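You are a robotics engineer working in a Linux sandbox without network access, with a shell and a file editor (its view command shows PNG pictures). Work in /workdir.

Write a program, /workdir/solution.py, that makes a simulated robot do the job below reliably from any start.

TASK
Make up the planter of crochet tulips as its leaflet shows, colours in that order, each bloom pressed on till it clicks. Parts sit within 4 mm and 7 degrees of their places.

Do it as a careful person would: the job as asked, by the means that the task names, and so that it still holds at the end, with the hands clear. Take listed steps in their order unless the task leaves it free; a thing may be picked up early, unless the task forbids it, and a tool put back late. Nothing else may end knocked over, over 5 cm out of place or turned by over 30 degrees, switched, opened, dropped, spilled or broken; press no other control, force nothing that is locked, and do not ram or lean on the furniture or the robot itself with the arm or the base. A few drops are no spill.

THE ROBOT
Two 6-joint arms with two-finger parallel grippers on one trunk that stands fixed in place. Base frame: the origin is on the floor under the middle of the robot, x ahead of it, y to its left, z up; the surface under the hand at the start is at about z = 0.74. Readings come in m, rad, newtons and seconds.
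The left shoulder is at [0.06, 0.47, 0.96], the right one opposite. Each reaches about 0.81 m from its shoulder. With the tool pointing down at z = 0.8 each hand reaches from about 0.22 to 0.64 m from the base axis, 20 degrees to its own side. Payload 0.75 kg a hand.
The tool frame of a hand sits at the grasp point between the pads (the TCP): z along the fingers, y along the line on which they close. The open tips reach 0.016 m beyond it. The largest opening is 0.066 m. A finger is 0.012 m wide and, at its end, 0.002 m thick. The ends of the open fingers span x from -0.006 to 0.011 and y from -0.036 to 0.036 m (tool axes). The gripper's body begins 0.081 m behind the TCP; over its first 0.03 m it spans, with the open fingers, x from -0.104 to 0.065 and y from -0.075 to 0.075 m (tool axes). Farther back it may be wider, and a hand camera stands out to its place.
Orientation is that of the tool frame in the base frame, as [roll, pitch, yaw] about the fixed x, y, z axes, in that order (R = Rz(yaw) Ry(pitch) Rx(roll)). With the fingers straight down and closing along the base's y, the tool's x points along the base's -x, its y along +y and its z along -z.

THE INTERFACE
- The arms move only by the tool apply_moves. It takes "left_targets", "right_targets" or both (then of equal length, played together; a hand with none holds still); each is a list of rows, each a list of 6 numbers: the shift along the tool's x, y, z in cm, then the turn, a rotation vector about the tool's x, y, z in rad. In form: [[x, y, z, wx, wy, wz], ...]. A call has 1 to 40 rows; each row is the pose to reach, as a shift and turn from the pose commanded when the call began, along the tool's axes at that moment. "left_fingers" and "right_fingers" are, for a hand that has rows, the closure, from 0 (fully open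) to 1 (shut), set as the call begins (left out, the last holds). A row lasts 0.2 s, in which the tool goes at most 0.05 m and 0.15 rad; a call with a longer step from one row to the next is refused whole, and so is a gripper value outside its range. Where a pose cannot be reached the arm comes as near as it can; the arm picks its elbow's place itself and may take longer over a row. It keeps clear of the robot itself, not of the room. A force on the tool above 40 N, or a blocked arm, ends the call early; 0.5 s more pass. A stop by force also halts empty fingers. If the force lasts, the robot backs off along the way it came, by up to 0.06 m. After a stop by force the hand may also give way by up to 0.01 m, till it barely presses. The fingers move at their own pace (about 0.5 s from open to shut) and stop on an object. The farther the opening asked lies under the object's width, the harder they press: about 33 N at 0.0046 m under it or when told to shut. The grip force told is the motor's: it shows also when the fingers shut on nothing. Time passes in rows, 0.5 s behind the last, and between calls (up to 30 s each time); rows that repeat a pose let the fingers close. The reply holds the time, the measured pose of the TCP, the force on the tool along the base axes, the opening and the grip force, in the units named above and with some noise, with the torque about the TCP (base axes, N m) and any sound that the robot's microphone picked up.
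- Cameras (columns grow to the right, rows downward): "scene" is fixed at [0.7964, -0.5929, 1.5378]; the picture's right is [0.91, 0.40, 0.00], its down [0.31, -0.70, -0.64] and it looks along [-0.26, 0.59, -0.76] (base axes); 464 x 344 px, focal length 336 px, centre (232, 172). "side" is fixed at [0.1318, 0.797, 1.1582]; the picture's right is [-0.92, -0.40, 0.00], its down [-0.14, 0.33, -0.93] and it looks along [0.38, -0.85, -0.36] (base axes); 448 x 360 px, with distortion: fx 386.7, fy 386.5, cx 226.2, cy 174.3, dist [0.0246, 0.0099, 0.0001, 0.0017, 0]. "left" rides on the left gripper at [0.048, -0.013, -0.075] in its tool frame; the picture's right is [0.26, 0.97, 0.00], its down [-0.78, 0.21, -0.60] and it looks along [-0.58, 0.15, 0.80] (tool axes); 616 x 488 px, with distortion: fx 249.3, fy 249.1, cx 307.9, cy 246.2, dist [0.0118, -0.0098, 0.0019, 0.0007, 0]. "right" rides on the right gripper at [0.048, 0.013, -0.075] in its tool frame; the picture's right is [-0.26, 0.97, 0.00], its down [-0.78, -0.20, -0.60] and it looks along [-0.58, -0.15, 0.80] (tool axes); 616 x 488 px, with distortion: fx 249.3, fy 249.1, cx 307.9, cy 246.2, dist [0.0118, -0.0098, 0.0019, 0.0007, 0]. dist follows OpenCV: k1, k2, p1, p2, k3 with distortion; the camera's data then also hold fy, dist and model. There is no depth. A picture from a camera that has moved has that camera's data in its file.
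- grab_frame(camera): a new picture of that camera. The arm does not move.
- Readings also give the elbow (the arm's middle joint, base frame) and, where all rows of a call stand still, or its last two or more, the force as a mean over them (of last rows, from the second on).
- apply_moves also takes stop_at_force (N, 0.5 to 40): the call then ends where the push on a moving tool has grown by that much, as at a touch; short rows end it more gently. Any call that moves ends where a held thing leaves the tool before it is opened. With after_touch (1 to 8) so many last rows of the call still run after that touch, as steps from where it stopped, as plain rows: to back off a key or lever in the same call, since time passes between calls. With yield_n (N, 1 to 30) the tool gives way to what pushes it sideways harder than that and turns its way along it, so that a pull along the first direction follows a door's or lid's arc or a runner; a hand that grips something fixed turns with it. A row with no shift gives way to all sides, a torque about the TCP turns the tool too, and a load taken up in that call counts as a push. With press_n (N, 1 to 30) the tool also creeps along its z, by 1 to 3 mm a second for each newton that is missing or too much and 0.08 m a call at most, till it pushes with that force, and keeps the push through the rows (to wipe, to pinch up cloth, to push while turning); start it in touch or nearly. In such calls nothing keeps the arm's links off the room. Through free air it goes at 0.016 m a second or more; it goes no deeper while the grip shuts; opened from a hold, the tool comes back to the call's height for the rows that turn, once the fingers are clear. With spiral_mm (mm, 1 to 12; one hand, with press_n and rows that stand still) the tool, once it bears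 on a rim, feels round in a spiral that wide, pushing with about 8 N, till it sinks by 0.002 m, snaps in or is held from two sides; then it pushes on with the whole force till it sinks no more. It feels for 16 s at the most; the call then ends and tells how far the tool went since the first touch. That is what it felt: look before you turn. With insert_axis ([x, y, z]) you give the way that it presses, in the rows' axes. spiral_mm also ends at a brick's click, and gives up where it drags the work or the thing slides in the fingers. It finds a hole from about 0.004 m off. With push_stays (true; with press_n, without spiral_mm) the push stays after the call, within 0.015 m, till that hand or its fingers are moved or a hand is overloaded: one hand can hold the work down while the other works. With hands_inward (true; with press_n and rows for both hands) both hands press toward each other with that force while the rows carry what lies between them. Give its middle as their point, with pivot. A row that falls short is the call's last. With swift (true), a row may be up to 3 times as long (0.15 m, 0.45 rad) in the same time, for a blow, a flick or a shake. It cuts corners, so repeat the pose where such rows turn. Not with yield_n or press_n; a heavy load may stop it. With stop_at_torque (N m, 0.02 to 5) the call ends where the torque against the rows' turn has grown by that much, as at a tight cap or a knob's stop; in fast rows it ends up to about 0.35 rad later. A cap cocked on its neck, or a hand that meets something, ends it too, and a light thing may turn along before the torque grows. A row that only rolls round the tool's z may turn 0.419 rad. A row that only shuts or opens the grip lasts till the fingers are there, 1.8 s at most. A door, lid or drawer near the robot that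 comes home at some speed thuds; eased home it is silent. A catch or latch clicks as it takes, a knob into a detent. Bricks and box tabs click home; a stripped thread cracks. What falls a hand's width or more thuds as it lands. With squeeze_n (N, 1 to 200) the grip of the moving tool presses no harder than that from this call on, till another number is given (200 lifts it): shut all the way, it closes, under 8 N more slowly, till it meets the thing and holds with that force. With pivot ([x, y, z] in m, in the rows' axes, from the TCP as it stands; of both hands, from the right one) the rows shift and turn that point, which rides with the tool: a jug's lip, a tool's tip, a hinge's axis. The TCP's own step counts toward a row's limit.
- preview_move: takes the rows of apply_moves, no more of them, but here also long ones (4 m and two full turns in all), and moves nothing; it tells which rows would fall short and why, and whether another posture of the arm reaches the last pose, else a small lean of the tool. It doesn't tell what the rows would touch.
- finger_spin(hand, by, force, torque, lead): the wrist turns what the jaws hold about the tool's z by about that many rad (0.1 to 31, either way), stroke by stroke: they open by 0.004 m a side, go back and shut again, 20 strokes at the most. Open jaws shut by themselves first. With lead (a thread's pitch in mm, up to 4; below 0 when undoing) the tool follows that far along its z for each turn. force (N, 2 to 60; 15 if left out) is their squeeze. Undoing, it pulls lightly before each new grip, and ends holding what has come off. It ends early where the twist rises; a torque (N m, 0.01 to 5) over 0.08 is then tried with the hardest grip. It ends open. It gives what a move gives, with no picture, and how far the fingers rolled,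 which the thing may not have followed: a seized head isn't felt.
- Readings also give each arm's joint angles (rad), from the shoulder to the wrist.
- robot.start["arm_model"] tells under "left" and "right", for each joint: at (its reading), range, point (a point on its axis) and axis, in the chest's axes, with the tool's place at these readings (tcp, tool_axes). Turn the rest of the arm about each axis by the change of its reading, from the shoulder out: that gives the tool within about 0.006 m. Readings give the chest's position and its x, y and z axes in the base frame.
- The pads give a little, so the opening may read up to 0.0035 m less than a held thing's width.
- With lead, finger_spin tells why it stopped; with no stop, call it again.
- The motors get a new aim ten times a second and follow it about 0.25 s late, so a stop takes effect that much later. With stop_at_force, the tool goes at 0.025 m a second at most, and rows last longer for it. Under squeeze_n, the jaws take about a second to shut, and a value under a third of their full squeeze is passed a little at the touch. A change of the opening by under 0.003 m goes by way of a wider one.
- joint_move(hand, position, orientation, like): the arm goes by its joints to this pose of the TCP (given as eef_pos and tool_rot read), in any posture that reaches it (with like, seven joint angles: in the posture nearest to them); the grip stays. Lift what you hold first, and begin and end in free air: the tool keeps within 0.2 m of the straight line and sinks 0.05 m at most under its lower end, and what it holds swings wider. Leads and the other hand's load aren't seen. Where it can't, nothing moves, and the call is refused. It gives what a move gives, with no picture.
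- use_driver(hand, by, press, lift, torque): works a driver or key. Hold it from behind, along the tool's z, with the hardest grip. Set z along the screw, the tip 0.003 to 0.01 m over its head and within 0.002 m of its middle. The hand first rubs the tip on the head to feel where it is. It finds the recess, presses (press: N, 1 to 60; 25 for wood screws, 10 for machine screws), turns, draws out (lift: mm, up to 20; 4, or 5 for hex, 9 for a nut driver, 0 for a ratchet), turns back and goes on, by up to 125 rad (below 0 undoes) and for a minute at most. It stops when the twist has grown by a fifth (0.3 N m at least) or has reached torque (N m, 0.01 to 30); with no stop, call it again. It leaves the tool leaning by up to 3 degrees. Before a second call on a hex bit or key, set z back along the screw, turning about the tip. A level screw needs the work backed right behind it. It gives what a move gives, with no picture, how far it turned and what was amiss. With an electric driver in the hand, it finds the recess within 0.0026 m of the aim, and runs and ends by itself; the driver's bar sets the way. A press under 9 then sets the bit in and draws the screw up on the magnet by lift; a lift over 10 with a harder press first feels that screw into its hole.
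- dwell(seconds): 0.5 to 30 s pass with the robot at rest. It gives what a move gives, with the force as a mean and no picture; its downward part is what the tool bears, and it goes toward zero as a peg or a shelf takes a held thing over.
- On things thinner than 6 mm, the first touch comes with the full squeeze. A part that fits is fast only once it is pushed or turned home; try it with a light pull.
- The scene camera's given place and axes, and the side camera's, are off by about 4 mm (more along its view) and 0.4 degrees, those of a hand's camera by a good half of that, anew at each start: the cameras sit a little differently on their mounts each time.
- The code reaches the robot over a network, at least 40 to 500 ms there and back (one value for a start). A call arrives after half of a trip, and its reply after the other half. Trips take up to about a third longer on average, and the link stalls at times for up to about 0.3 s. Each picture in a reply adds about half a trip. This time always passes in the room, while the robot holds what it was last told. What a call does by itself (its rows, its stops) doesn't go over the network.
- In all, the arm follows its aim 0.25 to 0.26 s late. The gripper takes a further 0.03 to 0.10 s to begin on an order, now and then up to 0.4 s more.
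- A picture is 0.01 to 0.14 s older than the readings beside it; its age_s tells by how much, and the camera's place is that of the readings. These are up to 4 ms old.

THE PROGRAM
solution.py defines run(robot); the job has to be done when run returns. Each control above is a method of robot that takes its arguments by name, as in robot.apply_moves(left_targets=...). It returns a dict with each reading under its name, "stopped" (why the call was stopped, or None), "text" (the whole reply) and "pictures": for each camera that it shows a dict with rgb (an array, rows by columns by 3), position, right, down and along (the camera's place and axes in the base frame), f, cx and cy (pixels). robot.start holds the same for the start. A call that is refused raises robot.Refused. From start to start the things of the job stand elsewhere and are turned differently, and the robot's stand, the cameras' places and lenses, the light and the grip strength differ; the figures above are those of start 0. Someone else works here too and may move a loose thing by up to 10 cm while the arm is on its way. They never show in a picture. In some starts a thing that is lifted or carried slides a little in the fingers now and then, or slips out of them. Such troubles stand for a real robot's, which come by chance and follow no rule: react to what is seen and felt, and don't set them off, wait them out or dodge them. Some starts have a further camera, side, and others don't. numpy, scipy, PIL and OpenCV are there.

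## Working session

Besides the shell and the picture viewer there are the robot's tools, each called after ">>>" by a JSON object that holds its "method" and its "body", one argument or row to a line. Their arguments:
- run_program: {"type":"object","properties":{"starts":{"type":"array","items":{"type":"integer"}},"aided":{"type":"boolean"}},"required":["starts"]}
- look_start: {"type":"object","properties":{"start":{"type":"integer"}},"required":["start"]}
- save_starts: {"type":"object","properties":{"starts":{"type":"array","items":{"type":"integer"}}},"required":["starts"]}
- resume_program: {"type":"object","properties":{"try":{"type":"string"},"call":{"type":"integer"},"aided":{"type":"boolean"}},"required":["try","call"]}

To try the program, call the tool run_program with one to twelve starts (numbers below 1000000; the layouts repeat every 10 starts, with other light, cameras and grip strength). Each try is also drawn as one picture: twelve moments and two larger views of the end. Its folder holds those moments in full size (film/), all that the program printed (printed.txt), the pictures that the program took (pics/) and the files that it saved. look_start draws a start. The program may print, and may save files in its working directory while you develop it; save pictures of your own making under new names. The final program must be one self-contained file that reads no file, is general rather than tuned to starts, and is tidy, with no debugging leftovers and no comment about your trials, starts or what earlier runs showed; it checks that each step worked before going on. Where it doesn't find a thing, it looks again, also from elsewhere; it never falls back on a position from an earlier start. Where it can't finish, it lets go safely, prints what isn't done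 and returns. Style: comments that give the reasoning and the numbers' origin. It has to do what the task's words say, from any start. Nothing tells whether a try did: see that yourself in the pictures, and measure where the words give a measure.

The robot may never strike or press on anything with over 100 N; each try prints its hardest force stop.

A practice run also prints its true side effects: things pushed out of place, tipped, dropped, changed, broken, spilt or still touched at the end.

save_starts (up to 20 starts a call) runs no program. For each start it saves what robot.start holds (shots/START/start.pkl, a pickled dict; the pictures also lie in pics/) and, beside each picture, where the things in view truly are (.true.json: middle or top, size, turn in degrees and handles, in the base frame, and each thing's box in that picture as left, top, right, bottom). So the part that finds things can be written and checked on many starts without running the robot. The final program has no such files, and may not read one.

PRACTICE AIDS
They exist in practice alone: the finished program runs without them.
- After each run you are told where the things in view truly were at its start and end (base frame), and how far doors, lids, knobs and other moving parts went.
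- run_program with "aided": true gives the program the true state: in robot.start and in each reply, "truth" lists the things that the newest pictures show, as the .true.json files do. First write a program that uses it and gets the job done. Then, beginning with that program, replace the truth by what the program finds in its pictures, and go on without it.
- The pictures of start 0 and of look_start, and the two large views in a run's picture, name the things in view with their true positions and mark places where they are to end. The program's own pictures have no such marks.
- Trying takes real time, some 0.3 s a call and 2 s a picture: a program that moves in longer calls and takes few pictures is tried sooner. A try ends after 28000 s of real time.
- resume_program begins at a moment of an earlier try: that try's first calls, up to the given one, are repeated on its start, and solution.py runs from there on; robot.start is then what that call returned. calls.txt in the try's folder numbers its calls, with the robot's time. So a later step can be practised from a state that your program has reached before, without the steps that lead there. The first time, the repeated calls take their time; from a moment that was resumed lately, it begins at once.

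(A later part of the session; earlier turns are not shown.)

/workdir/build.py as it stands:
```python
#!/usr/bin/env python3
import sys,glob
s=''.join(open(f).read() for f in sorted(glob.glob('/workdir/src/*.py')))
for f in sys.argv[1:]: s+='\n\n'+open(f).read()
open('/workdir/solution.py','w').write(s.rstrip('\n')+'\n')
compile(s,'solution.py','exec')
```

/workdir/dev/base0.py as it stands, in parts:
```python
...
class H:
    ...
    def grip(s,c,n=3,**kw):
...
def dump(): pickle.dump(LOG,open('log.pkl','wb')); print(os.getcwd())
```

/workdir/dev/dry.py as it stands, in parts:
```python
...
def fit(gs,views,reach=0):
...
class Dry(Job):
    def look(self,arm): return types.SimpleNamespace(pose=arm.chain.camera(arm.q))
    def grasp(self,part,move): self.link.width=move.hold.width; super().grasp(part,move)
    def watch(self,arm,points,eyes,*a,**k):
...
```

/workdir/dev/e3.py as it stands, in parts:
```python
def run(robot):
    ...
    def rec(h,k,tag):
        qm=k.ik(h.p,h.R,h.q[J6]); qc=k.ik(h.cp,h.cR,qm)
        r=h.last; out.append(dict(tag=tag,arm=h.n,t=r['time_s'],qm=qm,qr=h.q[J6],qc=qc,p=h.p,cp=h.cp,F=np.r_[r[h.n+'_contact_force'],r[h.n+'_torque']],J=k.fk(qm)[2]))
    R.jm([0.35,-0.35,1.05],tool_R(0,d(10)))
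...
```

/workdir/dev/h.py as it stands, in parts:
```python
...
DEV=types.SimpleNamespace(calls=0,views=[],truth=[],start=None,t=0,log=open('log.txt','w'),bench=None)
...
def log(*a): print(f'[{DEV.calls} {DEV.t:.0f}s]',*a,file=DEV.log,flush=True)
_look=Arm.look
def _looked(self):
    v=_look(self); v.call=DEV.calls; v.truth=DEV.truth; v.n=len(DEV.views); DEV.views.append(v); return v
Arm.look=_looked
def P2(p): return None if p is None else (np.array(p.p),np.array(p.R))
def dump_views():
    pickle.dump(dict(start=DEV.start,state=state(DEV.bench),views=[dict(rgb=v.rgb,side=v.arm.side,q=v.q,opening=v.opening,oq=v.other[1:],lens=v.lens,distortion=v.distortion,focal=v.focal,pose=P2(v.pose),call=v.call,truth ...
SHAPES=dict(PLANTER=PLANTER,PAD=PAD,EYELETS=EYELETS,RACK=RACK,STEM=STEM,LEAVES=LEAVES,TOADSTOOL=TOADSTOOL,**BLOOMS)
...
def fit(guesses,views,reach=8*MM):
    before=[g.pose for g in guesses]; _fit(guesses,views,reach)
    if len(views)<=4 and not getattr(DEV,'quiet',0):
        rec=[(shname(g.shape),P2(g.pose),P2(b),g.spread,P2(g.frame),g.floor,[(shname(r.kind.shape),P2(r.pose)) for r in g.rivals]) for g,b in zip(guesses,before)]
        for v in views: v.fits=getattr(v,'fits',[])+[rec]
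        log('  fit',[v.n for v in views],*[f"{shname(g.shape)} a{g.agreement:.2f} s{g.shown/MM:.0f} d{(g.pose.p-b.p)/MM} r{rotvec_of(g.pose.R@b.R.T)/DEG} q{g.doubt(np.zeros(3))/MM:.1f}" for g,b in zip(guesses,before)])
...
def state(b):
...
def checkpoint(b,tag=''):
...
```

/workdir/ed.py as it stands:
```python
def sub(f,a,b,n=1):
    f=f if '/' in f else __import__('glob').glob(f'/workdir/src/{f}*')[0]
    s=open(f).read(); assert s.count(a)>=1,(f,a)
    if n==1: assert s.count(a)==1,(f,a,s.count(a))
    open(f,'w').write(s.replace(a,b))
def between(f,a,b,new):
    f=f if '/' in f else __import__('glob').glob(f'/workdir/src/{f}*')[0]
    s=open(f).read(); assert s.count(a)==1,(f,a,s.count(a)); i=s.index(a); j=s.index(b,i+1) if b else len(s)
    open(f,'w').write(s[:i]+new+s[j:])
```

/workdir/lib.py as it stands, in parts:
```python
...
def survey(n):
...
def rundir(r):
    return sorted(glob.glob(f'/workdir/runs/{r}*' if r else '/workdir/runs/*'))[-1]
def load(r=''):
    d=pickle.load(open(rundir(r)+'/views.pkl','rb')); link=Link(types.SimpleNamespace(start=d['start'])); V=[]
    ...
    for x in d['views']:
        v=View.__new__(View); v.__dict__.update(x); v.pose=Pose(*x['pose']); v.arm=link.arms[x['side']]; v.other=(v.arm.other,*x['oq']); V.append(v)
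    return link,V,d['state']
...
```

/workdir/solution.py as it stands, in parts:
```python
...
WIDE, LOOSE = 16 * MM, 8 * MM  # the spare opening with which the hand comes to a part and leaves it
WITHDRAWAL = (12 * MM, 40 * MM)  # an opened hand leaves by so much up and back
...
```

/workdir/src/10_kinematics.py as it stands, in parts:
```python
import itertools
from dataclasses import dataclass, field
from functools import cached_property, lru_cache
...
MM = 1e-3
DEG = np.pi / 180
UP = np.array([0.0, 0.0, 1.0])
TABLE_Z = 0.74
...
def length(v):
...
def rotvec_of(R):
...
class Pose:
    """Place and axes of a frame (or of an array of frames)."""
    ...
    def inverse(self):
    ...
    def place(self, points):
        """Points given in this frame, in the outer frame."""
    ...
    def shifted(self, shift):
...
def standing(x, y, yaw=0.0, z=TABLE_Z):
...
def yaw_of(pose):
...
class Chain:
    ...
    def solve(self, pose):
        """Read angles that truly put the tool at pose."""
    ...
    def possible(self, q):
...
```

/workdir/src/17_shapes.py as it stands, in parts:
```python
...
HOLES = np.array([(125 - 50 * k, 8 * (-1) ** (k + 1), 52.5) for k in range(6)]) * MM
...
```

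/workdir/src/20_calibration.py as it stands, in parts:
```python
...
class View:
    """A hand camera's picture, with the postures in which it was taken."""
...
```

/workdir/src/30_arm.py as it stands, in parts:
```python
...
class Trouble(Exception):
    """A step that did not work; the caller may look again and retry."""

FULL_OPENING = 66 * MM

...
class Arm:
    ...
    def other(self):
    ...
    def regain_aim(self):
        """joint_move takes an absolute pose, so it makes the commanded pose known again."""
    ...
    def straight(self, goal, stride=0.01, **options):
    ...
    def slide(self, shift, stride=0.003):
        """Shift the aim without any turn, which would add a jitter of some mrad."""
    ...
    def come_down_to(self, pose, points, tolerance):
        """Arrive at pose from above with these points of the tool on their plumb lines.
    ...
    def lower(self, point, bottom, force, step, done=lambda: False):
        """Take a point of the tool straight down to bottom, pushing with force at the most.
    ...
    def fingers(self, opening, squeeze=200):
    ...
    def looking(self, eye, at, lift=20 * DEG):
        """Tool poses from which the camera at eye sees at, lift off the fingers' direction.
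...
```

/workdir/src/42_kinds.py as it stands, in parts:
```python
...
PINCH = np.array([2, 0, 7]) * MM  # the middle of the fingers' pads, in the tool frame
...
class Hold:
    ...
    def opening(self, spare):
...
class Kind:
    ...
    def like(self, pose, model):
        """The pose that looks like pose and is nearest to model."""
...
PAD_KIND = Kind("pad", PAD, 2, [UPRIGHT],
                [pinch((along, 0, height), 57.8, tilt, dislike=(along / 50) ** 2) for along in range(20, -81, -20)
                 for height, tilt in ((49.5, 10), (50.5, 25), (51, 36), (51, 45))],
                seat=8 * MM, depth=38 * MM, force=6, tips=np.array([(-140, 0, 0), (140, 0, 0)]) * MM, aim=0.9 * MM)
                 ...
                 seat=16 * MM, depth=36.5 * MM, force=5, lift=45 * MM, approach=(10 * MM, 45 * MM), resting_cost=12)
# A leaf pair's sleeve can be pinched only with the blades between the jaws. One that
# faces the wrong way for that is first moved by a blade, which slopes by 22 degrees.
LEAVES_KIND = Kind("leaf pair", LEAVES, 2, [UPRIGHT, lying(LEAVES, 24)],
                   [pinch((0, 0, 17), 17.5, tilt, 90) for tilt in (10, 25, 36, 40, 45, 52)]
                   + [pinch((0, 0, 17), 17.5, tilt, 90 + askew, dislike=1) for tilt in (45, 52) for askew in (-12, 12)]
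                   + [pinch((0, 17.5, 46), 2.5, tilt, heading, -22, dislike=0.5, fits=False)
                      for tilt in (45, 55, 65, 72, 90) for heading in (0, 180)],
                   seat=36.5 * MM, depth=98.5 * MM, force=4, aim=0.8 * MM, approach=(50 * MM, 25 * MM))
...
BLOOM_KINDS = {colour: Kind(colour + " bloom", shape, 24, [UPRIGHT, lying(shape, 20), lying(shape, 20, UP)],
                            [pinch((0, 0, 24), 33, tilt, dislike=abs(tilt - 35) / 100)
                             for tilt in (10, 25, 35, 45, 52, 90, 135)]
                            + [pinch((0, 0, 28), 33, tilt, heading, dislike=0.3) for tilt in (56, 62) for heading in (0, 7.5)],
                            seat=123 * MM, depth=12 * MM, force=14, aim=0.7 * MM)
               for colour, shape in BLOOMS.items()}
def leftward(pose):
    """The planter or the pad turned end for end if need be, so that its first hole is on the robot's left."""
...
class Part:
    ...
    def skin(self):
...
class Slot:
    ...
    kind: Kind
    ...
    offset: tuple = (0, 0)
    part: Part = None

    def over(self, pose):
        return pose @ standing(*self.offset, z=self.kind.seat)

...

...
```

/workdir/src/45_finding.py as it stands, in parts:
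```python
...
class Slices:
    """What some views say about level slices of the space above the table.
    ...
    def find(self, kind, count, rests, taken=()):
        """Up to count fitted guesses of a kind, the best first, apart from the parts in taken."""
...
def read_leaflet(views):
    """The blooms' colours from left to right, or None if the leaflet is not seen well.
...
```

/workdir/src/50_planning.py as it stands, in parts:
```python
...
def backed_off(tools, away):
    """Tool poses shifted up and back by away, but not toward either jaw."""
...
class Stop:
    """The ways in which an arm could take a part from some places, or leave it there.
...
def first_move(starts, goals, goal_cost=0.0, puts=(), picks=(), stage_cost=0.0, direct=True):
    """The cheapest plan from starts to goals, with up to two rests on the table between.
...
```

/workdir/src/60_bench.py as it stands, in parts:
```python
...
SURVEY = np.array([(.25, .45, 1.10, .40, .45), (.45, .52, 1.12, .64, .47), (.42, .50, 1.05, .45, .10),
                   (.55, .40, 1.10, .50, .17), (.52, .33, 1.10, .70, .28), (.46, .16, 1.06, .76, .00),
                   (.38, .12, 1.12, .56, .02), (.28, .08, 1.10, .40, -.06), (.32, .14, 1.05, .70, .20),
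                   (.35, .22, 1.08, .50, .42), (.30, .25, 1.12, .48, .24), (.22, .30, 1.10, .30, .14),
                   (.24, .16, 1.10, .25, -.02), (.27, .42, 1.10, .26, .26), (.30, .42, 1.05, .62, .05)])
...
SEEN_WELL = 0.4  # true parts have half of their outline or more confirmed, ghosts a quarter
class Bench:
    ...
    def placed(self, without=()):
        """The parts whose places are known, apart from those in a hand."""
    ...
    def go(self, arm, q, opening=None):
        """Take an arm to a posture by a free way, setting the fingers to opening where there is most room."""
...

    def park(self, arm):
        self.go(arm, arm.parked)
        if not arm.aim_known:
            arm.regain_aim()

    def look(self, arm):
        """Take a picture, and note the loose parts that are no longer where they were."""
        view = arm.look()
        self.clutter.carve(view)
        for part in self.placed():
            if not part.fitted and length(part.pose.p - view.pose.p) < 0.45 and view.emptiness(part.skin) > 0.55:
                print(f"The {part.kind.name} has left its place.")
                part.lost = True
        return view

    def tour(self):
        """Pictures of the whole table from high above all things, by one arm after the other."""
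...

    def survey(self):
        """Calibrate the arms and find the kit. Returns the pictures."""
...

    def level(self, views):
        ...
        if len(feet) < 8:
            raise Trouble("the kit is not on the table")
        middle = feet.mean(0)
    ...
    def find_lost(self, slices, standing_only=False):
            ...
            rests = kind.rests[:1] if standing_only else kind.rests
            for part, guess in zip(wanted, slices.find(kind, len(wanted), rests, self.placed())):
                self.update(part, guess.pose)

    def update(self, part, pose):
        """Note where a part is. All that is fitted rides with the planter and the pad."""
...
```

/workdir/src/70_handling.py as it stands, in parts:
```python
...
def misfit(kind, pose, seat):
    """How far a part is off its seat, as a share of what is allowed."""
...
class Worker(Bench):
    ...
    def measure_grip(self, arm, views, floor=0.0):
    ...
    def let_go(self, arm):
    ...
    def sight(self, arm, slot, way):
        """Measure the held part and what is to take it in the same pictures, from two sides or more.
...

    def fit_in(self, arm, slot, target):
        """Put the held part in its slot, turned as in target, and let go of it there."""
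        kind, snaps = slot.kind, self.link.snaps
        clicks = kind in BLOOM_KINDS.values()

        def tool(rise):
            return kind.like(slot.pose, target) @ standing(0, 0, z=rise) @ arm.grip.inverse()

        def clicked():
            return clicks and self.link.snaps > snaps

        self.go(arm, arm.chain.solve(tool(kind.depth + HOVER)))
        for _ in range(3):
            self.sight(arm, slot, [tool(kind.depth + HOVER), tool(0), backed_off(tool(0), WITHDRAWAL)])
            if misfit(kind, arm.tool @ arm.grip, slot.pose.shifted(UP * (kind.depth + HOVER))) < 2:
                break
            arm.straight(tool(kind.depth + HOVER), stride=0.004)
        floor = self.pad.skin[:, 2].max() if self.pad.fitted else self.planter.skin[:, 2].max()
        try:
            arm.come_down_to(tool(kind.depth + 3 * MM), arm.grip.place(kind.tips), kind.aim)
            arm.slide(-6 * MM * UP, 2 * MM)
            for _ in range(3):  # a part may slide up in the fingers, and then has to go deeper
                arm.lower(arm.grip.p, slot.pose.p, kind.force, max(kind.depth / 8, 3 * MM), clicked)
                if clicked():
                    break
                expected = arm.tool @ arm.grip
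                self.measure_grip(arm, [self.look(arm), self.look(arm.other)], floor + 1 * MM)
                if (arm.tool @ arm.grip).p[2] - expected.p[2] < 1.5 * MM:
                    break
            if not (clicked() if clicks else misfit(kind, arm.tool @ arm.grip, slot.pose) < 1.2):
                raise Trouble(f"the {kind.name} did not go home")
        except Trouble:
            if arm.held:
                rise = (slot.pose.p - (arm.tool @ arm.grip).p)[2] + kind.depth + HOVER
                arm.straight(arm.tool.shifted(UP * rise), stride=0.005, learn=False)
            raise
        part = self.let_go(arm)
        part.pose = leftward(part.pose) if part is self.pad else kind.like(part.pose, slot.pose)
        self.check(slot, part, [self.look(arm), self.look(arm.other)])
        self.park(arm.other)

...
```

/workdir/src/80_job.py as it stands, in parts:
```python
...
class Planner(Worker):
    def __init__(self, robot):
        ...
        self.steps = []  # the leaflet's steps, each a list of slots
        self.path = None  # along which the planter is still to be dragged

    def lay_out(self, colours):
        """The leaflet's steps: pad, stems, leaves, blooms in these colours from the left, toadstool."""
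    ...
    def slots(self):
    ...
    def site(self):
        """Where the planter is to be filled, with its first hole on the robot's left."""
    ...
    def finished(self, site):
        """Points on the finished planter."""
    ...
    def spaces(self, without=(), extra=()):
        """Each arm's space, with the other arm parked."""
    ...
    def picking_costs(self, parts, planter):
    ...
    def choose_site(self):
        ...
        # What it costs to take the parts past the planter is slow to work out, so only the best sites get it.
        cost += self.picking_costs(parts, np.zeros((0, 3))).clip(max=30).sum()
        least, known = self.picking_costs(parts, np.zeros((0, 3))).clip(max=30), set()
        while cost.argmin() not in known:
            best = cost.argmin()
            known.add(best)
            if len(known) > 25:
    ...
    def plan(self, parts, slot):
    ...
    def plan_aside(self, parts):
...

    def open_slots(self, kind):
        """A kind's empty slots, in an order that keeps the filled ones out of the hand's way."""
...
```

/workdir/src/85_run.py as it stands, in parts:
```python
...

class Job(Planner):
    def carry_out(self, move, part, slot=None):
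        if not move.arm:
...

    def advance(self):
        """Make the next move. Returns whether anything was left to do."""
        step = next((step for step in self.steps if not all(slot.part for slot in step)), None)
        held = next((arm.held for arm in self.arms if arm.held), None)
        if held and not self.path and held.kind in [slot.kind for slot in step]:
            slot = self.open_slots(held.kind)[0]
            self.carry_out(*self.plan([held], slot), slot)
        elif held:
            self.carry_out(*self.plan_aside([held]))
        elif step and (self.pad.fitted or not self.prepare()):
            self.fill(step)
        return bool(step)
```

```bash
cd /workdir && export OMP_NUM_THREADS=1 OPENBLAS_NUM_THREADS=1 && python3 - <<'E'
from ed import *
sub('42','''    part: Part = None

''','''    part: Part = None
    done: bool = False  # its part has been seen to sit well

''')
between('70','    def fit_in(self',None,'''    def fit_in(self, arm, slot, target):
        """Put the held part in its slot, turned as in target, and let go of it there."""
        kind = slot.kind

        def tool(rise):
            return kind.like(slot.pose, target) @ standing(0, 0, z=rise) @ arm.grip.inverse()

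        self.go(arm, arm.chain.solve(tool(kind.depth + HOVER)))
        for _ in range(3):
            self.sight(arm, slot, [tool(kind.depth + HOVER), tool(0), backed_off(tool(0), WITHDRAWAL)])
            if misfit(kind, arm.tool @ arm.grip, slot.pose.shifted(UP * (kind.depth + HOVER))) < 2:
                break
            arm.straight(tool(kind.depth + HOVER), stride=0.004)
        try:
            arm.come_down_to(tool(kind.depth + 3 * MM), arm.grip.place(kind.tips), kind.aim)
            arm.slide(-6 * MM * UP, 2 * MM)
            self.push_home(arm, slot)
        except Trouble:
            if arm.held:
                rise = (slot.pose.p - (arm.tool @ arm.grip).p)[2] + kind.depth + HOVER
                arm.straight(arm.tool.shifted(UP * rise), stride=0.005, learn=False)
            raise
        self.leave(arm, slot)

    def push_home(self, arm, slot):
        """Push the held part down till it clicks, if it is a bloom, or else is seen to be on its seat."""
        kind, snaps = slot.kind, self.link.snaps
        clicks = kind in BLOOM_KINDS.values()
        floor = (self.planter if kind is PAD_KIND else self.pad).skin[:, 2].max() + 1 * MM

        def clicked():
            return clicks and self.link.snaps > snaps

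        for _ in range(3):  # a part may slide up in the fingers, and then has to go deeper
            arm.lower(arm.grip.p, slot.pose.p, kind.force, max(kind.depth / 8, 3 * MM), clicked)
            if clicked():
                return
            expected = arm.tool @ arm.grip
            self.measure_grip(arm, [self.look(arm), self.look(arm.other)], floor)
            if (arm.tool @ arm.grip).p[2] - expected.p[2] < 1.5 * MM:
                break
        if clicks or (arm.tool @ arm.grip).p[2] - slot.pose.p[2] > PLACE_LIMIT:
            raise Trouble(f"the {kind.name} did not go home")

    def leave(self, arm, slot):
        """Let go of a part in its slot, and see that it stays as it should."""
        part = self.let_go(arm)
        part.pose = leftward(part.pose) if part is self.pad else part.kind.like(part.pose, slot.pose)
        slot.part, part.fitted = part, True
        views = [self.look(arm), self.look(arm.other)]
        while not self.check(slot, views):
            if len(views) > 3:
                slot.part, part.fitted, part.lost = None, False, True
                raise Trouble(f"the {part.kind.name} has not stayed in its place")
            views.append(self.watch(arm.other, part.skin[::20], [view.pose.p for view in views], 0.15, [part]))
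        self.park(arm.other)

    def check(self, slot, views):
        """Measure the part in a slot and note whether it sits well. Returns whether the views showed it."""
        part = slot.part
        for yaw in (0, 20, -20, 45, -45, 75, -75) if part.kind is LEAVES_KIND else (0,):  # leaves turn at a touch
            guess = self.guess(part, 2)
            guess.pose = guess.pose @ standing(0, 0, yaw * DEG, 0)
            fit([guess], views, 4 * MM)
            if guess.agreement > SEEN_WELL:
                part.pose = part.kind.like(guess.pose, part.pose)
                slot.done = misfit(part.kind, part.pose, slot.pose) < 1
                return True
        return False

    def adjust(self, slot, move):
        """Take hold of a part that is in its slot, but askew or too high, and put it right."""
        arm, kind = move.arm, slot.kind
        self.grasp(slot.part, move)
        try:
            self.measure_grip(arm, [self.look(arm)], self.pad.skin[:, 2].max())
            goal = kind.like(slot.pose, move.source)
            rise = (arm.tool @ arm.grip).p[2] - goal.p[2] + 3 * MM
            arm.straight(goal.shifted(UP * rise) @ arm.grip.inverse(), stride=0.003, relax=False)
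            self.push_home(arm, slot)
        finally:
            if arm.held:
                self.leave(arm, slot)
''')
sub('70','''            part.lost = True
            raise Trouble(f"the {part.kind.name} is not where it was")''','''            (self.planter if part.fitted else part).lost = True
            raise Trouble(f"the {part.kind.name} is not where it was")''')
sub('70','''            part.lost = True
            arm.fingers(hold.opening(WIDE))''','''            part.lost = not part.fitted
            arm.fingers(hold.opening(WIDE))''')
between('60','    def park(self','    def look(self','''    def park(self, arm):
        self.go(arm, arm.parked)
        if not arm.aim_known:
            arm.regain_aim()

    def retreat(self, arm):
        """Park an arm from wherever it got stuck."""
        for away in ((0, 0), (10 * MM, 30 * MM), (40 * MM, 0), (40 * MM, 30 * MM)):
            try:
                if any(away):
                    arm.straight(backed_off(arm.tool, away), stride=0.006, learn=False)
                return self.park(arm)
            except Trouble as trouble:
                print(f"While backing off: {trouble}.")

''')
between('60','    def tour(self):','    def survey(self','''    def tour(self, shift=(0, 0, 0), known=True):
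        """Pictures of the whole table from above all things, with the cameras shifted so from their usual places."""
        views = []
        for arm in self.arms:
            mirror = np.array([1, np.sign(arm.chain.shoulder[1]), 1])
            self.park(arm.other)
            for row in SURVEY:
                pose = arm.looking((row[:3] + shift) * mirror, np.r_[row[3:], TABLE_Z + 0.02] * mirror, 14 * DEG)
                q = arm.chain.solve(pose)
                if arm.chain.possible(q):
                    with contextlib.suppress(NoWay):
                        self.go(arm, q, None if arm.held else FULL_OPENING)
                        views.append(arm.look())
            self.park(arm)
        return views

''')
sub('60',', known=True','')
sub('10','import itertools\n','import contextlib\nimport itertools\n')
sub('60','''            for part, guess in zip(wanted, slices.find(kind, len(wanted), rests, self.placed())):''','''            taken = [part for part in self.placed() if not (part.fitted and self.planter.lost)]
            for part, guess in zip(wanted, slices.find(kind, len(wanted), rests, taken)):''')
sub('60','''    def update(self, part, pose):''','''    def search(self):
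        """Find the parts that are lost, with the cameras at other places each time."""
        for shift in ((0, 0, 0), (-0.04, 0.04, -0.03), (0.03, -0.03, 0.03)):
            if any(part.lost for part in self.parts):
                self.find_lost(Slices(self.tour(shift)))
        lost = [part.kind.name for part in self.parts if part.lost]
        if lost:
            raise Hopeless(f"these can't be found: {', '.join(lost)}")

    def update(self, part, pose):''')
sub('30','''FULL_OPENING = 66''','''class Hopeless(Exception):
    """The job can't be finished."""


FULL_OPENING = 66''')
sub('60','raise Trouble("the kit is not on the table")','raise Hopeless("the kit is not on the table")')
sub('80','''        cost += self.picking_costs(parts, np.zeros((0, 3))).clip(max=30).sum()
''','')
between('85','    def advance(self):',None,'''    def advance(self):
        """Make the next move. Returns whether anything was left to do."""
        step = next((step for step in self.steps if not all(slot.done for slot in step)), [])
        held = next((arm.held for arm in self.arms if arm.held), None)
        askew = next((slot for slot in step if slot.part and not slot.done), None)
        if held and not self.path and held.kind in [slot.kind for slot in step]:
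            slot = self.open_slots(held.kind)[0]
            self.carry_out(*self.plan([held], slot), slot)
        elif held:
            self.carry_out(*self.plan_aside([held]))
        elif askew:
            self.adjust(askew, self.plan_adjusting(askew.part))
        elif step and (self.pad.fitted or not self.prepare()):
            self.fill(step)
        return bool(step)

    def inspect(self):
        """Look the planter over, a pair of holes at a time. Returns whether all still sits well."""
        views = []
        for hole in HOLES.reshape(3, 2, 3).mean(1):
            points = self.pad.pose.place(hole + np.outer([20, 60, 110], UP) * MM)
            arm, eyes = min(self.arms, key=lambda arm: length(arm.chain.shoulder - points[0])), []
            self.park(arm.other)
            for _ in range(2):
                views.append(self.watch(arm, points, eyes, 0.2, self.parts))
                eyes.append(views[-1].pose.p)
        for slot in self.slots:
            self.check(slot, views)
        return all(slot.done for slot in self.slots)

    def begin(self):
        """Calibrate, find the kit and read the leaflet."""
        colours = read_leaflet(self.survey()) or read_leaflet(self.tour((0.04, 0, -0.02)))
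        if not colours:
            raise Hopeless("the leaflet can't be read")
        print("The leaflet shows, from the left:", ", ".join(colours))
        self.lay_out(colours)

    def work(self):
        troubles = 0
        for _ in range(MOST_MOVES):
            try:
                undecided = self.planter.lost or not self.decided
                self.search()
                if undecided and not self.pad.fitted:
                    self.choose_site()
                if not self.advance() and self.inspect():
                    return
            except Trouble as trouble:
                print(f"Trouble: {trouble}.")
                troubles += 1
                if troubles > MOST_TROUBLES:
                    break
                for arm in sorted(self.arms, key=lambda arm: arm.held is not None):
                    self.retreat(arm)
        raise Hopeless("too much went wrong")

    def finish(self):
        """Leave the hands empty and clear of everything."""
        for arm in self.arms:
            if arm.held:
                with contextlib.suppress(Trouble):
                    self.carry_out(*self.plan_aside([arm.held]))
            self.retreat(arm)


def run(robot):
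    job = Job(robot)
    try:
        job.begin()
        job.work()
        print("The planter is made up.")
    except (Hopeless, Trouble) as reason:
        print(f"Giving up: {reason}.")
        print("Not fitted:", ", ".join(slot.kind.name for slot in job.slots if not slot.done) or "all parts")
    job.finish()
''')
sub('85','''class Job(Planner):
''','''MOST_MOVES, MOST_TROUBLES = 100, 30  # the job takes 17 moves, and some more for parts that rest on the way


class Job(Planner):
''')
sub('80','''        self.path = None  # along which the planter is still to be dragged
''','''        self.decided = False  # whether the planter's site is chosen
        self.path = None  # along which the planter is still to be dragged
''')
sub('80','''        best = cost.argmin()
        self.path = drag''','''        best, self.decided = cost.argmin(), True
        self.path = drag''')
sub('80','''    def open_slots(self''','''    def plan_adjusting(self, part):
        holds = [hold for hold in part.kind.holds if hold.fits]
        stops = [Stop(space, part.kind, part.pose[None], holds) for space in self.spaces([part])]
        move = first_move(stops, stops)
        if not move.arm:
            raise Trouble(f"no hand can get at the {part.kind.name}")
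        return move

    def open_slots(self''')
sub('dev/h.py','''    v=_look(self); v.call=DEV.calls; v.truth=DEV.truth; v.n=len(DEV.views); DEV.views.append(v); return v''','''    v=_look(self); v.n=len(DEV.views); v.fits=[]
    DEV.views.append(dict(side=v.arm.side,q=v.q,opening=v.opening,oq=v.other[1:],lens=v.lens,distortion=v.distortion,focal=v.focal,pose=P2(v.pose),call=DEV.calls,truth=DEV.truth,fits=v.fits)); return v''')
between('dev/h.py',"    pickle.dump(dict(start=DEV.start,state=state(DEV.bench),views=",'SHAPES=','''    pickle.dump(dict(start=DEV.start,state=state(DEV.bench),views=DEV.views),open('views.pkl','wb'))
''')
sub('dev/h.py',"for v in views: v.fits=getattr(v,'fits',[])+[rec]","for v in views: v.fits.append(rec)")
sub('dev/h.py',"len(views)<=4 and","len(views)<=8 and")
sub('lib.py',"v.other=(v.arm.other,*x['oq']); V.append(v)","v.other=(v.arm.other,*x['oq']); v.file=rundir(r)+'/pics/%03d_%s.png'%(v.call,v.side); V.append(v)")
sub('lib.py',"def load(r=''):","View.rgb=cached_property(lambda v:cv2.imread(v.file)[...,::-1].copy()); View.rgb.__set_name__(View,'rgb')\ndef load(r=''):")
E
cat > dev/j.py <<'E'
# ---- full job with logging ----
import traceback
def _err(part):
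    """truth of the nearest thing of that kind against the belief"""
    key={'planter':'planter','pad':'pad','leaf pair':'leaf'}.get(part.kind.name,part.kind.name.split()[-1])
    c=part.kind.shape.corners; p=part.pose.place((c.min(0)+c.max(0))/2)
    T=[t for t in DEV.truth if key in t['name']]
    if not T: return ''
    t=min(T,key=lambda t:length(np.array(t['centre'])-p)); return f"truth {t['centre']} d{(np.array(t['centre'])-p)/MM} yaw{t['yaw']} tilt{t['tilt']} z{t['foot_top_z']}"
class Dev(Job):
    def dev_state(s): return dict(colours=[x.kind.name.split()[0] for x in s.steps[3]] if s.steps else None,slots=[(s.parts.index(x.part) if x.part else None,x.done) for x in s.slots],path=P2(s.path),decided=s.decided,
        holds=[a.held and (P2(a.hold.tool),a.hold.width,a.hold.fits) for a in s.arms])
    def dev_restore(s,d):
        s.lay_out(d['colours']); s.path=d['path'] and Pose(*d['path']); s.decided=d['decided']
        for x,(k,done) in zip(s.slots,d['slots']): x.part=None if k is None else s.parts[k]; x.done=done
        for a,h in zip(s.arms,d['holds']): a.hold=h and Hold(Pose(*h[0]),h[1],fits=h[2])
    def search(s): checkpoint(s); dump_views(); super().search()
    def choose_site(s):
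        super().choose_site(); log('SITE',s.site.p*100,yaw_of(s.site)/DEG,bool(s.path))
    def carry_out(s,m,part,slot=None):
        if m.arm:
            t=m.target@m.hold.tool
            log('MOVE',part.kind.name,m.arm.side,'%.1f'%m.cost,'from',part.pose.p[:2]*100,('slot %d'%s.slots.index(slot)) if m.last else 'rest',m.target.p[:2]*100,'h%d t%d'%(np.arctan2(t.R[1,2],t.R[0,2])/DEG,m.hold.tilt),'at',m.hold.tool.place(PINCH)/MM)
        super().carry_out(m,part,slot)
    def drag(s,m,path): log('MOVE drag',m.arm.side,path.p[-1]*100); super().drag(m,path); log('  dragged',s.planter.pose.p*100,yaw_of(s.planter.pose)/DEG,_err(s.planter))
    def adjust(s,slot,m): log('MOVE adjust',slot.kind.name); super().adjust(slot,m)
    def check(s,slot,views):
        r=super().check(slot,views); p=slot.part
        log('  CHECK',s.slots.index(slot),p.kind.name,r,slot.done,(p.pose.p-slot.pose.p)/MM,rotvec_of(p.kind.like(p.pose,slot.pose).R@slot.pose.R.T)/DEG,_err(p)); return r
    def push_home(s,arm,slot):
        log('  entry',((arm.tool@arm.grip).p-slot.pose.p)/MM)
        try: super().push_home(arm,slot)
        finally: log('  pushed',((arm.tool@arm.grip).p-slot.pose.p)/MM,'F',DEV.last.get(arm.side+'_contact_force'))
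_print=print
def print(*a,**k):
    if k.get('file'): return _print(*a,**k)
    _print(*a); log('PRINT',*a)
CK=globals().get('CK')
def run(robot):
    job=begin(robot,Dev,CK)
    try:
        try:
            if not CK: job.begin()
            job.work(); print('The planter is made up.')
        except (Hopeless,Trouble) as reason: print('Giving up:',reason)
        job.finish()
    except Exception: log(traceback.format_exc()); raise
    finally: dump_views()
E
./build.py dev/h.py dev/j.py && cat last.sh && timeout 300 python3 dev/dry.py 1
```

```text
#!/bin/bash
d=$(ls -d /workdir/runs/* | tail -1); echo $d; cat $d/log.txt
1 site [56,7,85] 8s pa>[29,10]:L3.2 DRAG:L0.8@20[56,7,85] pa:L3.8 (22,90) st:L0.4 (21,87) st:L0.3 (17,102) st:L0.3 (21,87) st:L0.3 (21,102) st:L0.3 (26,102) le:L2.1 (26,72) le:L2.0 (21,86) le:L2.6 (26,57) le:L3.8 (26,86) le>[65,48]:L5.7 le:L2.2 (26,87) re>[34,-10]:R3.2 re:L0.0 (26,101) ye:L0.1 (26,56) pu:L0.9 (26,57) wh:R0.4 (17,136) pi:R0.2 (21,91) to:R0.1 (21,91) DONE 24sTraceback (most recent call last):
  File "<stdin>", line 258, in <module>
  File "/workdir/ed.py", line 2, in sub
    f=f if '/' in f else __import__('glob').glob(f'/workdir/src/{f}*')[0]
                         ~~~~~~~~~~~~~~~~~~~~~~~~~~~~~~~~~~~~~~~~~~~~~^^^
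IndexError: list index out of range
```

```bash
cd /workdir && python3 - <<'E'
from ed import *
sub('./lib.py',"v.other=(v.arm.other,*x['oq']); V.append(v)","v.other=(v.arm.other,*x['oq']); v.file=rundir(r)+'/pics/%03d_%s.png'%(v.call,v.side); V.append(v)")
sub('./lib.py',"def load(r=''):","View.rgb=cached_property(lambda v:cv2.imread(v.file)[...,::-1].copy()); View.rgb.__set_name__(View,'rgb')\ndef load(r=''):")
E
./build.py dev/h.py dev/j.py
```

```text
(no output)
```

>>> {"method": "run_program", "body": {
  "starts": [1,5],
  "aided": true
}}

```text
start 1: the program crashed; ended at 367 s after 181 calls; force stops 0; side effects: tulip soil is still touched; picture: runs/038_start1/film.png
truly, at the start (base frame, m): clay planter middle [0.601, 0.064, 0.763], turned 85.0 degrees; soil pad middle [0.485, 0.097, 0.766], turned -96.0 degrees; tulip stem middle [0.51, 0.31, 0.814], turned -90.0 degrees; leaf pair middle [0.288, 0.41, 0.776], turned -72.0 degrees; tulip stem middle [0.549, 0.309, 0.814], turned -90.0 degrees; leaf pair middle [0.451, 0.423, 0.776], turned -60.0 degrees; tulip stem middle [0.595, 0.307, 0.814], turned -90.0 degrees; leaf pair middle [0.39, 0.31, 0.776], turned 175.0 degrees; tulip stem middle [0.633, 0.308, 0.814], turned -90.0 degrees; leaf pair middle [0.744, 0.375, 0.776], turned -23.0 degrees; tulip stem middle [0.677, 0.305, 0.814], turned -90.0 degrees; leaf pair middle [0.615, 0.446, 0.776], turned -19.0 degrees; crochet toadstool middle [0.385, 0.078, 0.769], turned 136.0 degrees; tulip bloom middle [0.642, -0.243, 0.76], turned -20.0 degrees; tulip bloom middle [0.406, -0.049, 0.76], turned 102.0 degrees; tulip bloom middle [0.444, -0.116, 0.76], turned -36.0 degrees
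truly, at the end (base frame, m): clay planter middle [0.565, 0.08, 0.763], turned 86.0 degrees; soil pad middle [0.338, 0.471, 0.988], turned -1.0 degrees; tulip stem middle [0.51, 0.31, 0.814], turned -90.0 degrees; leaf pair middle [0.288, 0.41, 0.776], turned -72.0 degrees; tulip stem middle [0.549, 0.309, 0.814], turned -90.0 degrees; leaf pair middle [0.451, 0.423, 0.776], turned -60.0 degrees; tulip stem middle [0.595, 0.307, 0.814], turned -90.0 degrees; leaf pair middle [0.39, 0.31, 0.776], turned 175.0 degrees; tulip stem middle [0.633, 0.308, 0.814], turned -90.0 degrees; leaf pair middle [0.744, 0.375, 0.776], turned -23.0 degrees; tulip stem middle [0.677, 0.305, 0.814], turned -90.0 degrees; leaf pair middle [0.615, 0.446, 0.776], turned -19.0 degrees; crochet toadstool middle [0.385, 0.078, 0.769], turned 136.0 degrees; tulip bloom middle [0.642, -0.243, 0.76], turned -20.0 degrees; tulip bloom middle [0.406, -0.049, 0.76], turned 102.0 degrees; tulip bloom middle [0.444, -0.116, 0.76], turned -36.0 degrees
The leaflet shows, from the left: red, yellow, purple, white, pink
Trouble: the place for the pad is not where it was.
Traceback (most recent call last):
  File "solution.py", line 2513, in run
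    job.work(); print('The planter is made up.')
    ~~~~~~~~^^
  File "solution.py", line 2373, in work
    self.choose_site()
    ~~~~~~~~~~~~~~~~^^
  File "solution.py", line 2488, in choose_site
    super().choose_site(); log('SITE',s.site.p*100,yaw_of(s.site)/DEG,bool(s.path))
    ~~~~~~~~~~~~~~~~~~~^^
  File "solution.py", line 2136, in choose_site
    cost[free] += self.fitting_cost(slot, sites[free])
                  ~~~~~~~~~~~~~~~~~^^^^^^^^^^^^^^^^^^^
  File "solution.py", line 2158, in fitting_cost
    starts = Stop(space, kind, stacked([part.pose for part in self.loose(kind)]), holds).strain.min(1)
                               ~~~~~~~^^^^^^^^^^^^^^^^^^^^^^^^^^^^^^^^^^^^^^^^^^
  File "solution.py", line 127, in stacked
    return Pose(np.stack([pose.p for pose in poses], axis), np.stack([pose.R for pose in poses], axis))
                ~~~~~~~~^^^^^^^^^^^^^^^^^^^^^^^^^^^^^^^^^^
ValueError: need at least one array to stack

start 5: the program crashed; ended at 948 s after 474 calls; force stops 0; side effects: tulip soil is still touched; picture: runs/038_start5/film.png
truly, at the start (base frame, m): clay planter middle [0.59, -0.024, 0.763], turned 88.0 degrees; soil pad middle [0.339, -0.002, 0.766], turned 9.0 degrees; tulip stem middle [0.478, 0.177, 0.814], turned -90.0 degrees; leaf pair middle [0.345, 0.363, 0.776], turned -59.0 degrees; tulip stem middle [0.517, 0.176, 0.814], turned -90.0 degrees; leaf pair middle [0.304, 0.205, 0.776], turned -84.0 degrees; tulip stem middle [0.563, 0.174, 0.814], turned -90.0 degrees; leaf pair middle [0.734, 0.218, 0.776], turned 3.0 degrees; tulip stem middle [0.601, 0.176, 0.814], turned -90.0 degrees; leaf pair middle [0.547, 0.349, 0.776], turned 93.0 degrees; tulip stem middle [0.645, 0.173, 0.814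], turned -90.0 degrees; leaf pair middle [0.676, 0.345, 0.776], turned 12.0 degrees; crochet toadstool middle [0.438, 0.11, 0.769], turned 42.0 degrees; tulip bloom middle [0.301, -0.261, 0.76], turned 16.0 degrees; tulip bloom middle [0.329, -0.117, 0.76], turned 115.0 degrees; tulip bloom middle [0.441, -0.404, 0.76], turned 166.0 degrees
truly, at the end (base frame, m): clay planter middle [0.516, -0.02, 0.763], turned 59.0 degrees; soil pad middle [0.292, -0.471, 1.015], turned 2.0 degrees; tulip stem middle [0.478, 0.177, 0.814], turned -90.0 degrees; leaf pair middle [0.345, 0.363, 0.776], turned -59.0 degrees; tulip stem middle [0.517, 0.176, 0.814], turned -90.0 degrees; leaf pair middle [0.304, 0.205, 0.776], turned -84.0 degrees; tulip stem middle [0.563, 0.174, 0.814], turned -90.0 degrees; leaf pair middle [0.734, 0.218, 0.776], turned 3.0 degrees; tulip stem middle [0.601, 0.176, 0.814], turned -90.0 degrees; leaf pair middle [0.547, 0.349, 0.776], turned 93.0 degrees; tulip stem middle [0.645, 0.173, 0.814], turned -90.0 degrees; leaf pair middle [0.676, 0.345, 0.776], turned 12.0 degrees; crochet toadstool middle [0.438, 0.11, 0.769], turned 42.0 degrees; tulip bloom middle [0.314, -0.266, 0.76], turned 11.0 degrees; tulip bloom middle [0.348, -0.084, 0.757], turned 144.0 degrees; tulip bloom middle [0.441, -0.404, 0.76], turned 166.0 degrees
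The leaflet shows, from the left: red, yellow, purple, white, pink
Trouble: something keeps the hand from the planter.
Trouble: the place for the pad is not where it was.
Trouble: the pad slipped out of the fingers.
Trouble: the pad slipped out of the fingers.
The yellow bloom has left its place.
Trouble: the place for the pad is not where it was.
Traceback (most recent call last):
  File "solution.py", line 2513, in run
    job.work(); print('The planter is made up.')
    ~~~~~~~~^^
  File "solution.py", line 2373, in work
    self.choose_site()
    ~~~~~~~~~~~~~~~~^^
  File "solution.py", line 2488, in choose_site
    super().choose_site(); log('SITE',s.site.p*100,yaw_of(s.site)/DEG,bool(s.path))
    ~~~~~~~~~~~~~~~~~~~^^
  File "solution.py", line 2136, in choose_site
    cost[free] += self.fitting_cost(slot, sites[free])
                  ~~~~~~~~~~~~~~~~~^^^^^^^^^^^^^^^^^^^
  File "solution.py", line 2158, in fitting_cost
    starts = Stop(space, kind, stacked([part.pose for part in self.loose(kind)]), holds).strain.min(1)
                               ~~~~~~~^^^^^^^^^^^^^^^^^^^^^^^^^^^^^^^^^^^^^^^^^^
  File "solution.py", line 127, in stacked
    return Pose(np.stack([pose.p for pose in poses], axis), np.stack([pose.R for pose in poses], axis))
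                ~~~~~~~~^^^^^^^^^^^^^^^^^^^^^^^^^^^^^^^^^^
ValueError: need at least one array to stack
```

```bash
cd /workdir && cut -c1-260 runs/038_start1/log.txt | grep -v 'find' | head -60; echo; cut -c1-260 runs/038_start5/log.txt | grep -v find | head -90
```

```text
[66 117s] PRINT The leaflet shows, from the left: red, yellow, purple, white, pink
[66 117s] CHECKPOINT 66 
[66 117s] SITE [56.  8. 74.] 85.2628287047922 True
[66 117s] MOVE pad left 3.2 from [48.7 10. ] rest [28.2 10.7] h-99 t45 at [ 0.  0. 51.]
[68 152s]   fit [30] PAD a0.87 s359 d[-0.2  2.3  0.6] r[ 0.1 -0.2 -0.1] q0.5
[75 164s]   fit [31] PAD a0.83 s260 d[ 0.5 -0.3 -1.1] r[-0.2 -0.4 -0.2] q0.5
[77 168s]   fit [32] PAD a0.65 s196 d[ 0.3 -0.6 -0.2] r[-0.   0.   0.2] q0.5
[85 179s]   fit [33] PAD a0.87 s378 d[ 0.8 -0.5 -0.5] r[-0.  -0.2 -0.4] q0.5
[85 179s] CHECKPOINT 85 
[85 179s] MOVE drag left [56.  8. 74.]
[88 184s]   fit [34] PLANTER a0.94 s314 d[ 1.1 -1.8 -0.5] r[-0.2 -0.1 -0.2] q1.5
[100 208s]   fit [35, 36] PLANTER a0.96 s671 d[ 1.8  2.  -0.7] r[-0.3  0.3 -0.3] q0.4
[100 208s]   dragged [56.8  8.4 73.9] 85.66832975477575 truth [0.565, 0.08, 0.763] d[-3.5 -4.1  0.7] yaw86.0 tilt0 z[0.74, 0.786]
[100 208s] CHECKPOINT 100 
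[100 208s] MOVE pad left 3.8 from [28.3 10.6] slot 0 [56.8  8.4] h-94 t36 at [-60.   0.  51.]
[104 219s]   fit [37] PAD a0.89 s467 d[ 0.  -0.5 -0.4] r[ 0.  -0.1  0.1] q0.5
[109 227s]   fit [38] PAD a0.72 s292 d[ 1.1 -0.8 -0.9] r[-0.2 -0.9 -0.1] q0.5
[113 239s]   fit [39, 40] PAD a0.65 s619 d[-1.2 -0.1  0.2] r[ 0.   1.5 -0.3] q0.4 PLANTER a0.08 s56 d[-1.6  2.4  0.2] r[ 0.  -0.   0.6] q2.1
[115 242s]   fit [39, 40, 41] PAD a0.68 s982 d[-0.7 -0.3 -0.3] r[ 0.1  0.9 -0.3] q0.3 PLANTER a0.10 s95 d[-5.   0.5  0.2] r[0.2 0.  0.3] q0.9
[117 248s]   fit [39, 40, 41, 42] PAD a0.69 s1296 d[-1.  -0.9 -0.6] r[ 0.   0.7 -0.5] q0.2 PLANTER a0.11 s147 d[ 1.2  2.5 -0. ] r[-0.  -0.   0.5] q1.0
[117 248s] PRINT Trouble: the place for the pad is not where it was.
[119 260s] CHECKPOINT 119 
[181 367s] Traceback (most recent call last):
  File "solution.py", line 2513, in run
    job.work(); print('The planter is made up.')
    ~~~~~~~~^^
  File "solution.py", line 2373, in work
    self.choose_site()
    ~~~~~~~~~~~~~~~~^^
  File "solution.py", line 2488, in choose_site
    super().choose_site(); log('SITE',s.site.p*100,yaw_of(s.site)/DEG,bool(s.path))
    ~~~~~~~~~~~~~~~~~~~^^
  File "solution.py", line 2136, in choose_site
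    cost[free] += self.fitting_cost(slot, sites[free])
                  ~~~~~~~~~~~~~~~~~^^^^^^^^^^^^^^^^^^^
  File "solution.py", line 2158, in fitting_cost
    starts = Stop(space, kind, stacked([part.pose for part in self.loose(kind)]), holds).strain.min(1)
                               ~~~~~~~^^^^^^^^^^^^^^^^^^^^^^^^^^^^^^^^^^^^^^^^^^
  File "solution.py", line 127, in stacked
    return Pose(np.stack([pose.p for pose in poses], axis), np.stack([pose.R for pose in poses], axis))
                ~~~~~~~~^^^^^^^^^^^^^^^^^^^^^^^^^^^^^^^^^^
    raise ValueError('need at least one array to stack')
ValueError: need at least one array to stack


[66 120s] PRINT The leaflet shows, from the left: red, yellow, purple, white, pink
[66 120s] CHECKPOINT 66 
[66 120s] SITE [52. -2. 74.] 73.22171774525678 True
[66 120s] MOVE pad right 3.5 from [34.1 -0.3] rest [26.6  6.4] h109 t25 at [ 0.   0.  50.5]
[68 156s]   fit [30] PAD a0.95 s472 d[-1.1  1.5  0.8] r[-0.1 -0.  -0.1] q0.4
[77 169s]   fit [31] PAD a0.87 s354 d[-0.7  0.2  0.6] r[-0.5 -0.  -0. ] q0.5
[79 175s]   fit [32] PAD a0.70 s270 d[ 0.3  0.9 -0.4] r[ 0.  -0.7 -0.4] q0.6
[86 185s]   fit [33] PAD a0.78 s390 d[-0.3 -0.7  0.4] r[-0.2 -0.1  0.3] q0.5
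[86 185s] CHECKPOINT 86 
[86 185s] MOVE drag right [52. -2. 74.]
[89 191s]   fit [34] PLANTER a0.94 s309 d[-0.4 -2.8  0.5] r[-0.1 -0.1  0.3] q1.6
[98 209s] PRINT Trouble: something keeps the hand from the planter.
[99 215s] CHECKPOINT 99 
[162 326s] SITE [52. -2. 74.] 57.044638721490706 True
[162 326s] MOVE drag right [52. -2. 74.]
[165 340s]   fit [65] PLANTER a0.86 s287 d[0.4 1.6 0.4] r[ 0.  -0.2  0.1] q1.5
[175 360s]   fit [66, 67] PLANTER a0.90 s512 d[ 0.2 -0.5 -0.2] r[-0.1 -0.   1.3] q0.8
[175 360s]   dragged [52.  -1.8 74. ] 59.177008934613625 truth [0.516, -0.02, 0.763] d[-4.1 -1.9  0.2] yaw59.0 tilt0 z[0.74, 0.786]
[175 360s] CHECKPOINT 175 
[175 360s] MOVE pad right 2.5 from [26.5  6.4] slot 0 [52.  -1.8] h58 t25 at [ 0.   0.  50.5]
[179 371s]   fit [68] PAD a0.82 s411 d[-0.4  0.3  0.4] r[-0.2 -0.2  0.1] q0.4
[189 386s]   fit [69] PAD a0.69 s267 d[ 0.  -0.9 -0.1] r[ 0.  -0.6 -0.2] q0.6
[193 397s]   fit [70, 71] PAD a0.61 s498 d[-1.   1.  -2.7] r[1.  1.3 0. ] q0.5 PLANTER a0.08 s50 d[ 0.2 -0.1  0.1] r[ 0.   0.  -0.2] q2.0
[195 400s]   fit [70, 71, 72] PAD a0.54 s827 d[ 0.4  2.1 -3.7] r[ 1.   1.5 -0.5] q0.3 PLANTER a0.18 s200 d[0.9 0.  0.2] r[-0.   0.   0.4] q1.2
[197 409s]   fit [70, 71, 72, 73] PAD a0.54 s1097 d[ 0.8  2.  -4.6] r[ 1.1  1.4 -0.1] q0.3 PLANTER a0.24 s352 d[-1.6  1.1  0.2] r[ 0.  -0.1 -0.5] q0.7
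[197 409s] PRINT Trouble: the place for the pad is not where it was.
[199 421s] CHECKPOINT 199 
[253 517s]   ! apply_moves ['heard: thud', 'stopped in row 14 (right hand): the held thing left the tool; the commanded pose is now the measured one']
[253 517s] PRINT Trouble: the pad slipped out of the fingers.
[255 521s] CHECKPOINT 255 
[318 632s] SITE [52.  -1.8 73.9] 58.817135477006396 False
[318 632s] MOVE pad right 6.5 from [ 25.  -26.7] rest [ 59.5 -32.4] h69 t10 at [ 0.   0.  49.5]
[320 649s]   fit [130] PAD a0.91 s509 d[-2.5 -0.2  1.5] r[-0.2 -0.  -0.3] q0.4
[326 659s]   fit [131] PAD a0.84 s374 d[-0.6 -0.7  0.1] r[-0.3 -0.5  0.1] q0.5
[327 662s]   ! apply_moves ['stopped in row 11 (right hand): the held thing left the tool; the commanded pose is now the measured one']
[327 662s] PRINT Trouble: the pad slipped out of the fingers.
[329 667s] CHECKPOINT 329 
[393 780s] MOVE pad right 5.4 from [ 26.6 -26.4] slot 0 [52.  -1.8] h55 t25 at [ 0.   0.  50.5]
[395 789s]   fit [162] PAD a0.88 s439 d[-1.5  0.3  1.5] r[-0.2 -0.2 -0. ] q0.4
[402 801s]   fit [163] PAD a0.81 s325 d[-0.3 -0.5 -0.2] r[-0.2 -0.8  0.1] q0.5
[406 813s]   fit [164, 165] PAD a0.63 s518 d[-1.1  1.1 -0.4] r[0.9 1.6 0. ] q0.4 PLANTER a0.10 s61 d[ 0.  -0.4  0.3] r[-0.1 -0.   0.2] q2.0
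[408 817s]   fit [164, 165, 166] PAD a0.56 s726 d[-1.2  1.3 -0.7] r[ 1.   1.7 -0.1] q0.4 PLANTER a0.18 s163 d[-0.9  0.3 -0. ] r[-0.1  0.  -0. ] q1.5
[410 826s] PRINT The yellow bloom has left its place.
[410 826s]   fit [164, 165, 166, 167] PAD a0.55 s1042 d[ 0.   2.1 -1.7] r[ 0.7  1.1 -0.1] q0.3 PLANTER a0.29 s420 d[-1.8  0.4  0.6] r[-0.3  0.  -0.2] q0.5
[410 826s] PRINT Trouble: the place for the pad is not where it was.
[412 837s] CHECKPOINT 412 
[474 948s] Traceback (most recent call last):
  File "solution.py", line 2513, in run
    job.work(); print('The planter is made up.')
    ~~~~~~~~^^
  File "solution.py", line 2373, in work
    self.choose_site()
    ~~~~~~~~~~~~~~~~^^
  File "solution.py", line 2488, in choose_site
    super().choose_site(); log('SITE',s.site.p*100,yaw_of(s.site)/DEG,bool(s.path))
    ~~~~~~~~~~~~~~~~~~~^^
  File "solution.py", line 2136, in choose_site
    cost[free] += self.fitting_cost(slot, sites[free])
                  ~~~~~~~~~~~~~~~~~^^^^^^^^^^^^^^^^^^^
  File "solution.py", line 2158, in fitting_cost
    starts = Stop(space, kind, stacked([part.pose for part in self.loose(kind)]), holds).strain.min(1)
                               ~~~~~~~^^^^^^^^^^^^^^^^^^^^^^^^^^^^^^^^^^^^^^^^^^
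  File "solution.py", line 127, in stacked
    return Pose(np.stack([pose.p for pose in poses], axis), np.stack([pose.R for pose in poses], axis))
                ~~~~~~~~^^^^^^^^^^^^^^^^^^^^^^^^^^^^^^^^^^
    raise ValueError('need at least one array to stack')
ValueError: need at least one array to stack
```

```bash
cd /workdir && export OMP_NUM_THREADS=1 OPENBLAS_NUM_THREADS=1 && ls -l --time-style=full-iso runs/038_start5/{ck66.pkl,ck412.pkl,film.png,solution.py} | cut -c30-; sed -n '86,100p;244,256p;324,330p' runs/038_start5/calls.txt; ./sv.py 038_start5 4 460 34 69 70 71 72 73 131 130
```

```text
512 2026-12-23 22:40:23.323418425 +0000 runs/038_start5/ck412.pkl
180 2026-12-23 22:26:18.770464543 +0000 runs/038_start5/ck66.pkl
295 1970-01-01 00:00:00.000000000 +0000 runs/038_start5/film.png
210 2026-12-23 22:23:44.143106380 +0000 runs/038_start5/solution.py
86 185.4 s grab_frame
87 186.8 s apply_moves
88 190.8 s apply_moves
89 190.9 s grab_frame
90 193.4 s apply_moves
91 195.6 s apply_moves
92 197.3 s apply_moves
93 199.5 s apply_moves
94 201.5 s apply_moves
95 203.5 s apply_moves
96 205.3 s apply_moves
97 206.1 s apply_moves
98 209.4 s apply_moves
99 214.8 s apply_moves
100 216.6 s apply_moves
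244 499.8 s grab_frame
245 502.3 s apply_moves
246 502.4 s grab_frame
247 506.3 s apply_moves
248 506.4 s grab_frame
249 509.4 s apply_moves
250 509.5 s grab_frame
251 513.1 s apply_moves
252 513.2 s grab_frame
253 516.6 s apply_moves
254 520.2 s apply_moves
255 521.0 s joint_move
256 522.9 s apply_moves
324 656.7 s apply_moves
325 659.1 s apply_moves
326 659.1 s grab_frame
327 662.1 s apply_moves
328 666.1 s apply_moves
329 666.9 s joint_move
330 668.5 s apply_moves[ WARN:0@0.491] global loadsave.cpp:275 findDecoder imread_('/workdir/runs/038_start5/pics/089_right.png'): can't open/read file: check file path/integrity
Traceback (most recent call last):
  File "/workdir/./sv.py", line 15, in <module>
    im=labim(v.labels)[::-1,::-1] if 'l' in suf else (255*(bgr(v)/255.)**.75).astype(np.uint8)
                                                           ~~~^^^
  File "<string>", line 12, in bgr
  File "<string>", line 49, in <lambda>
TypeError: 'NoneType' object is not subscriptable
```

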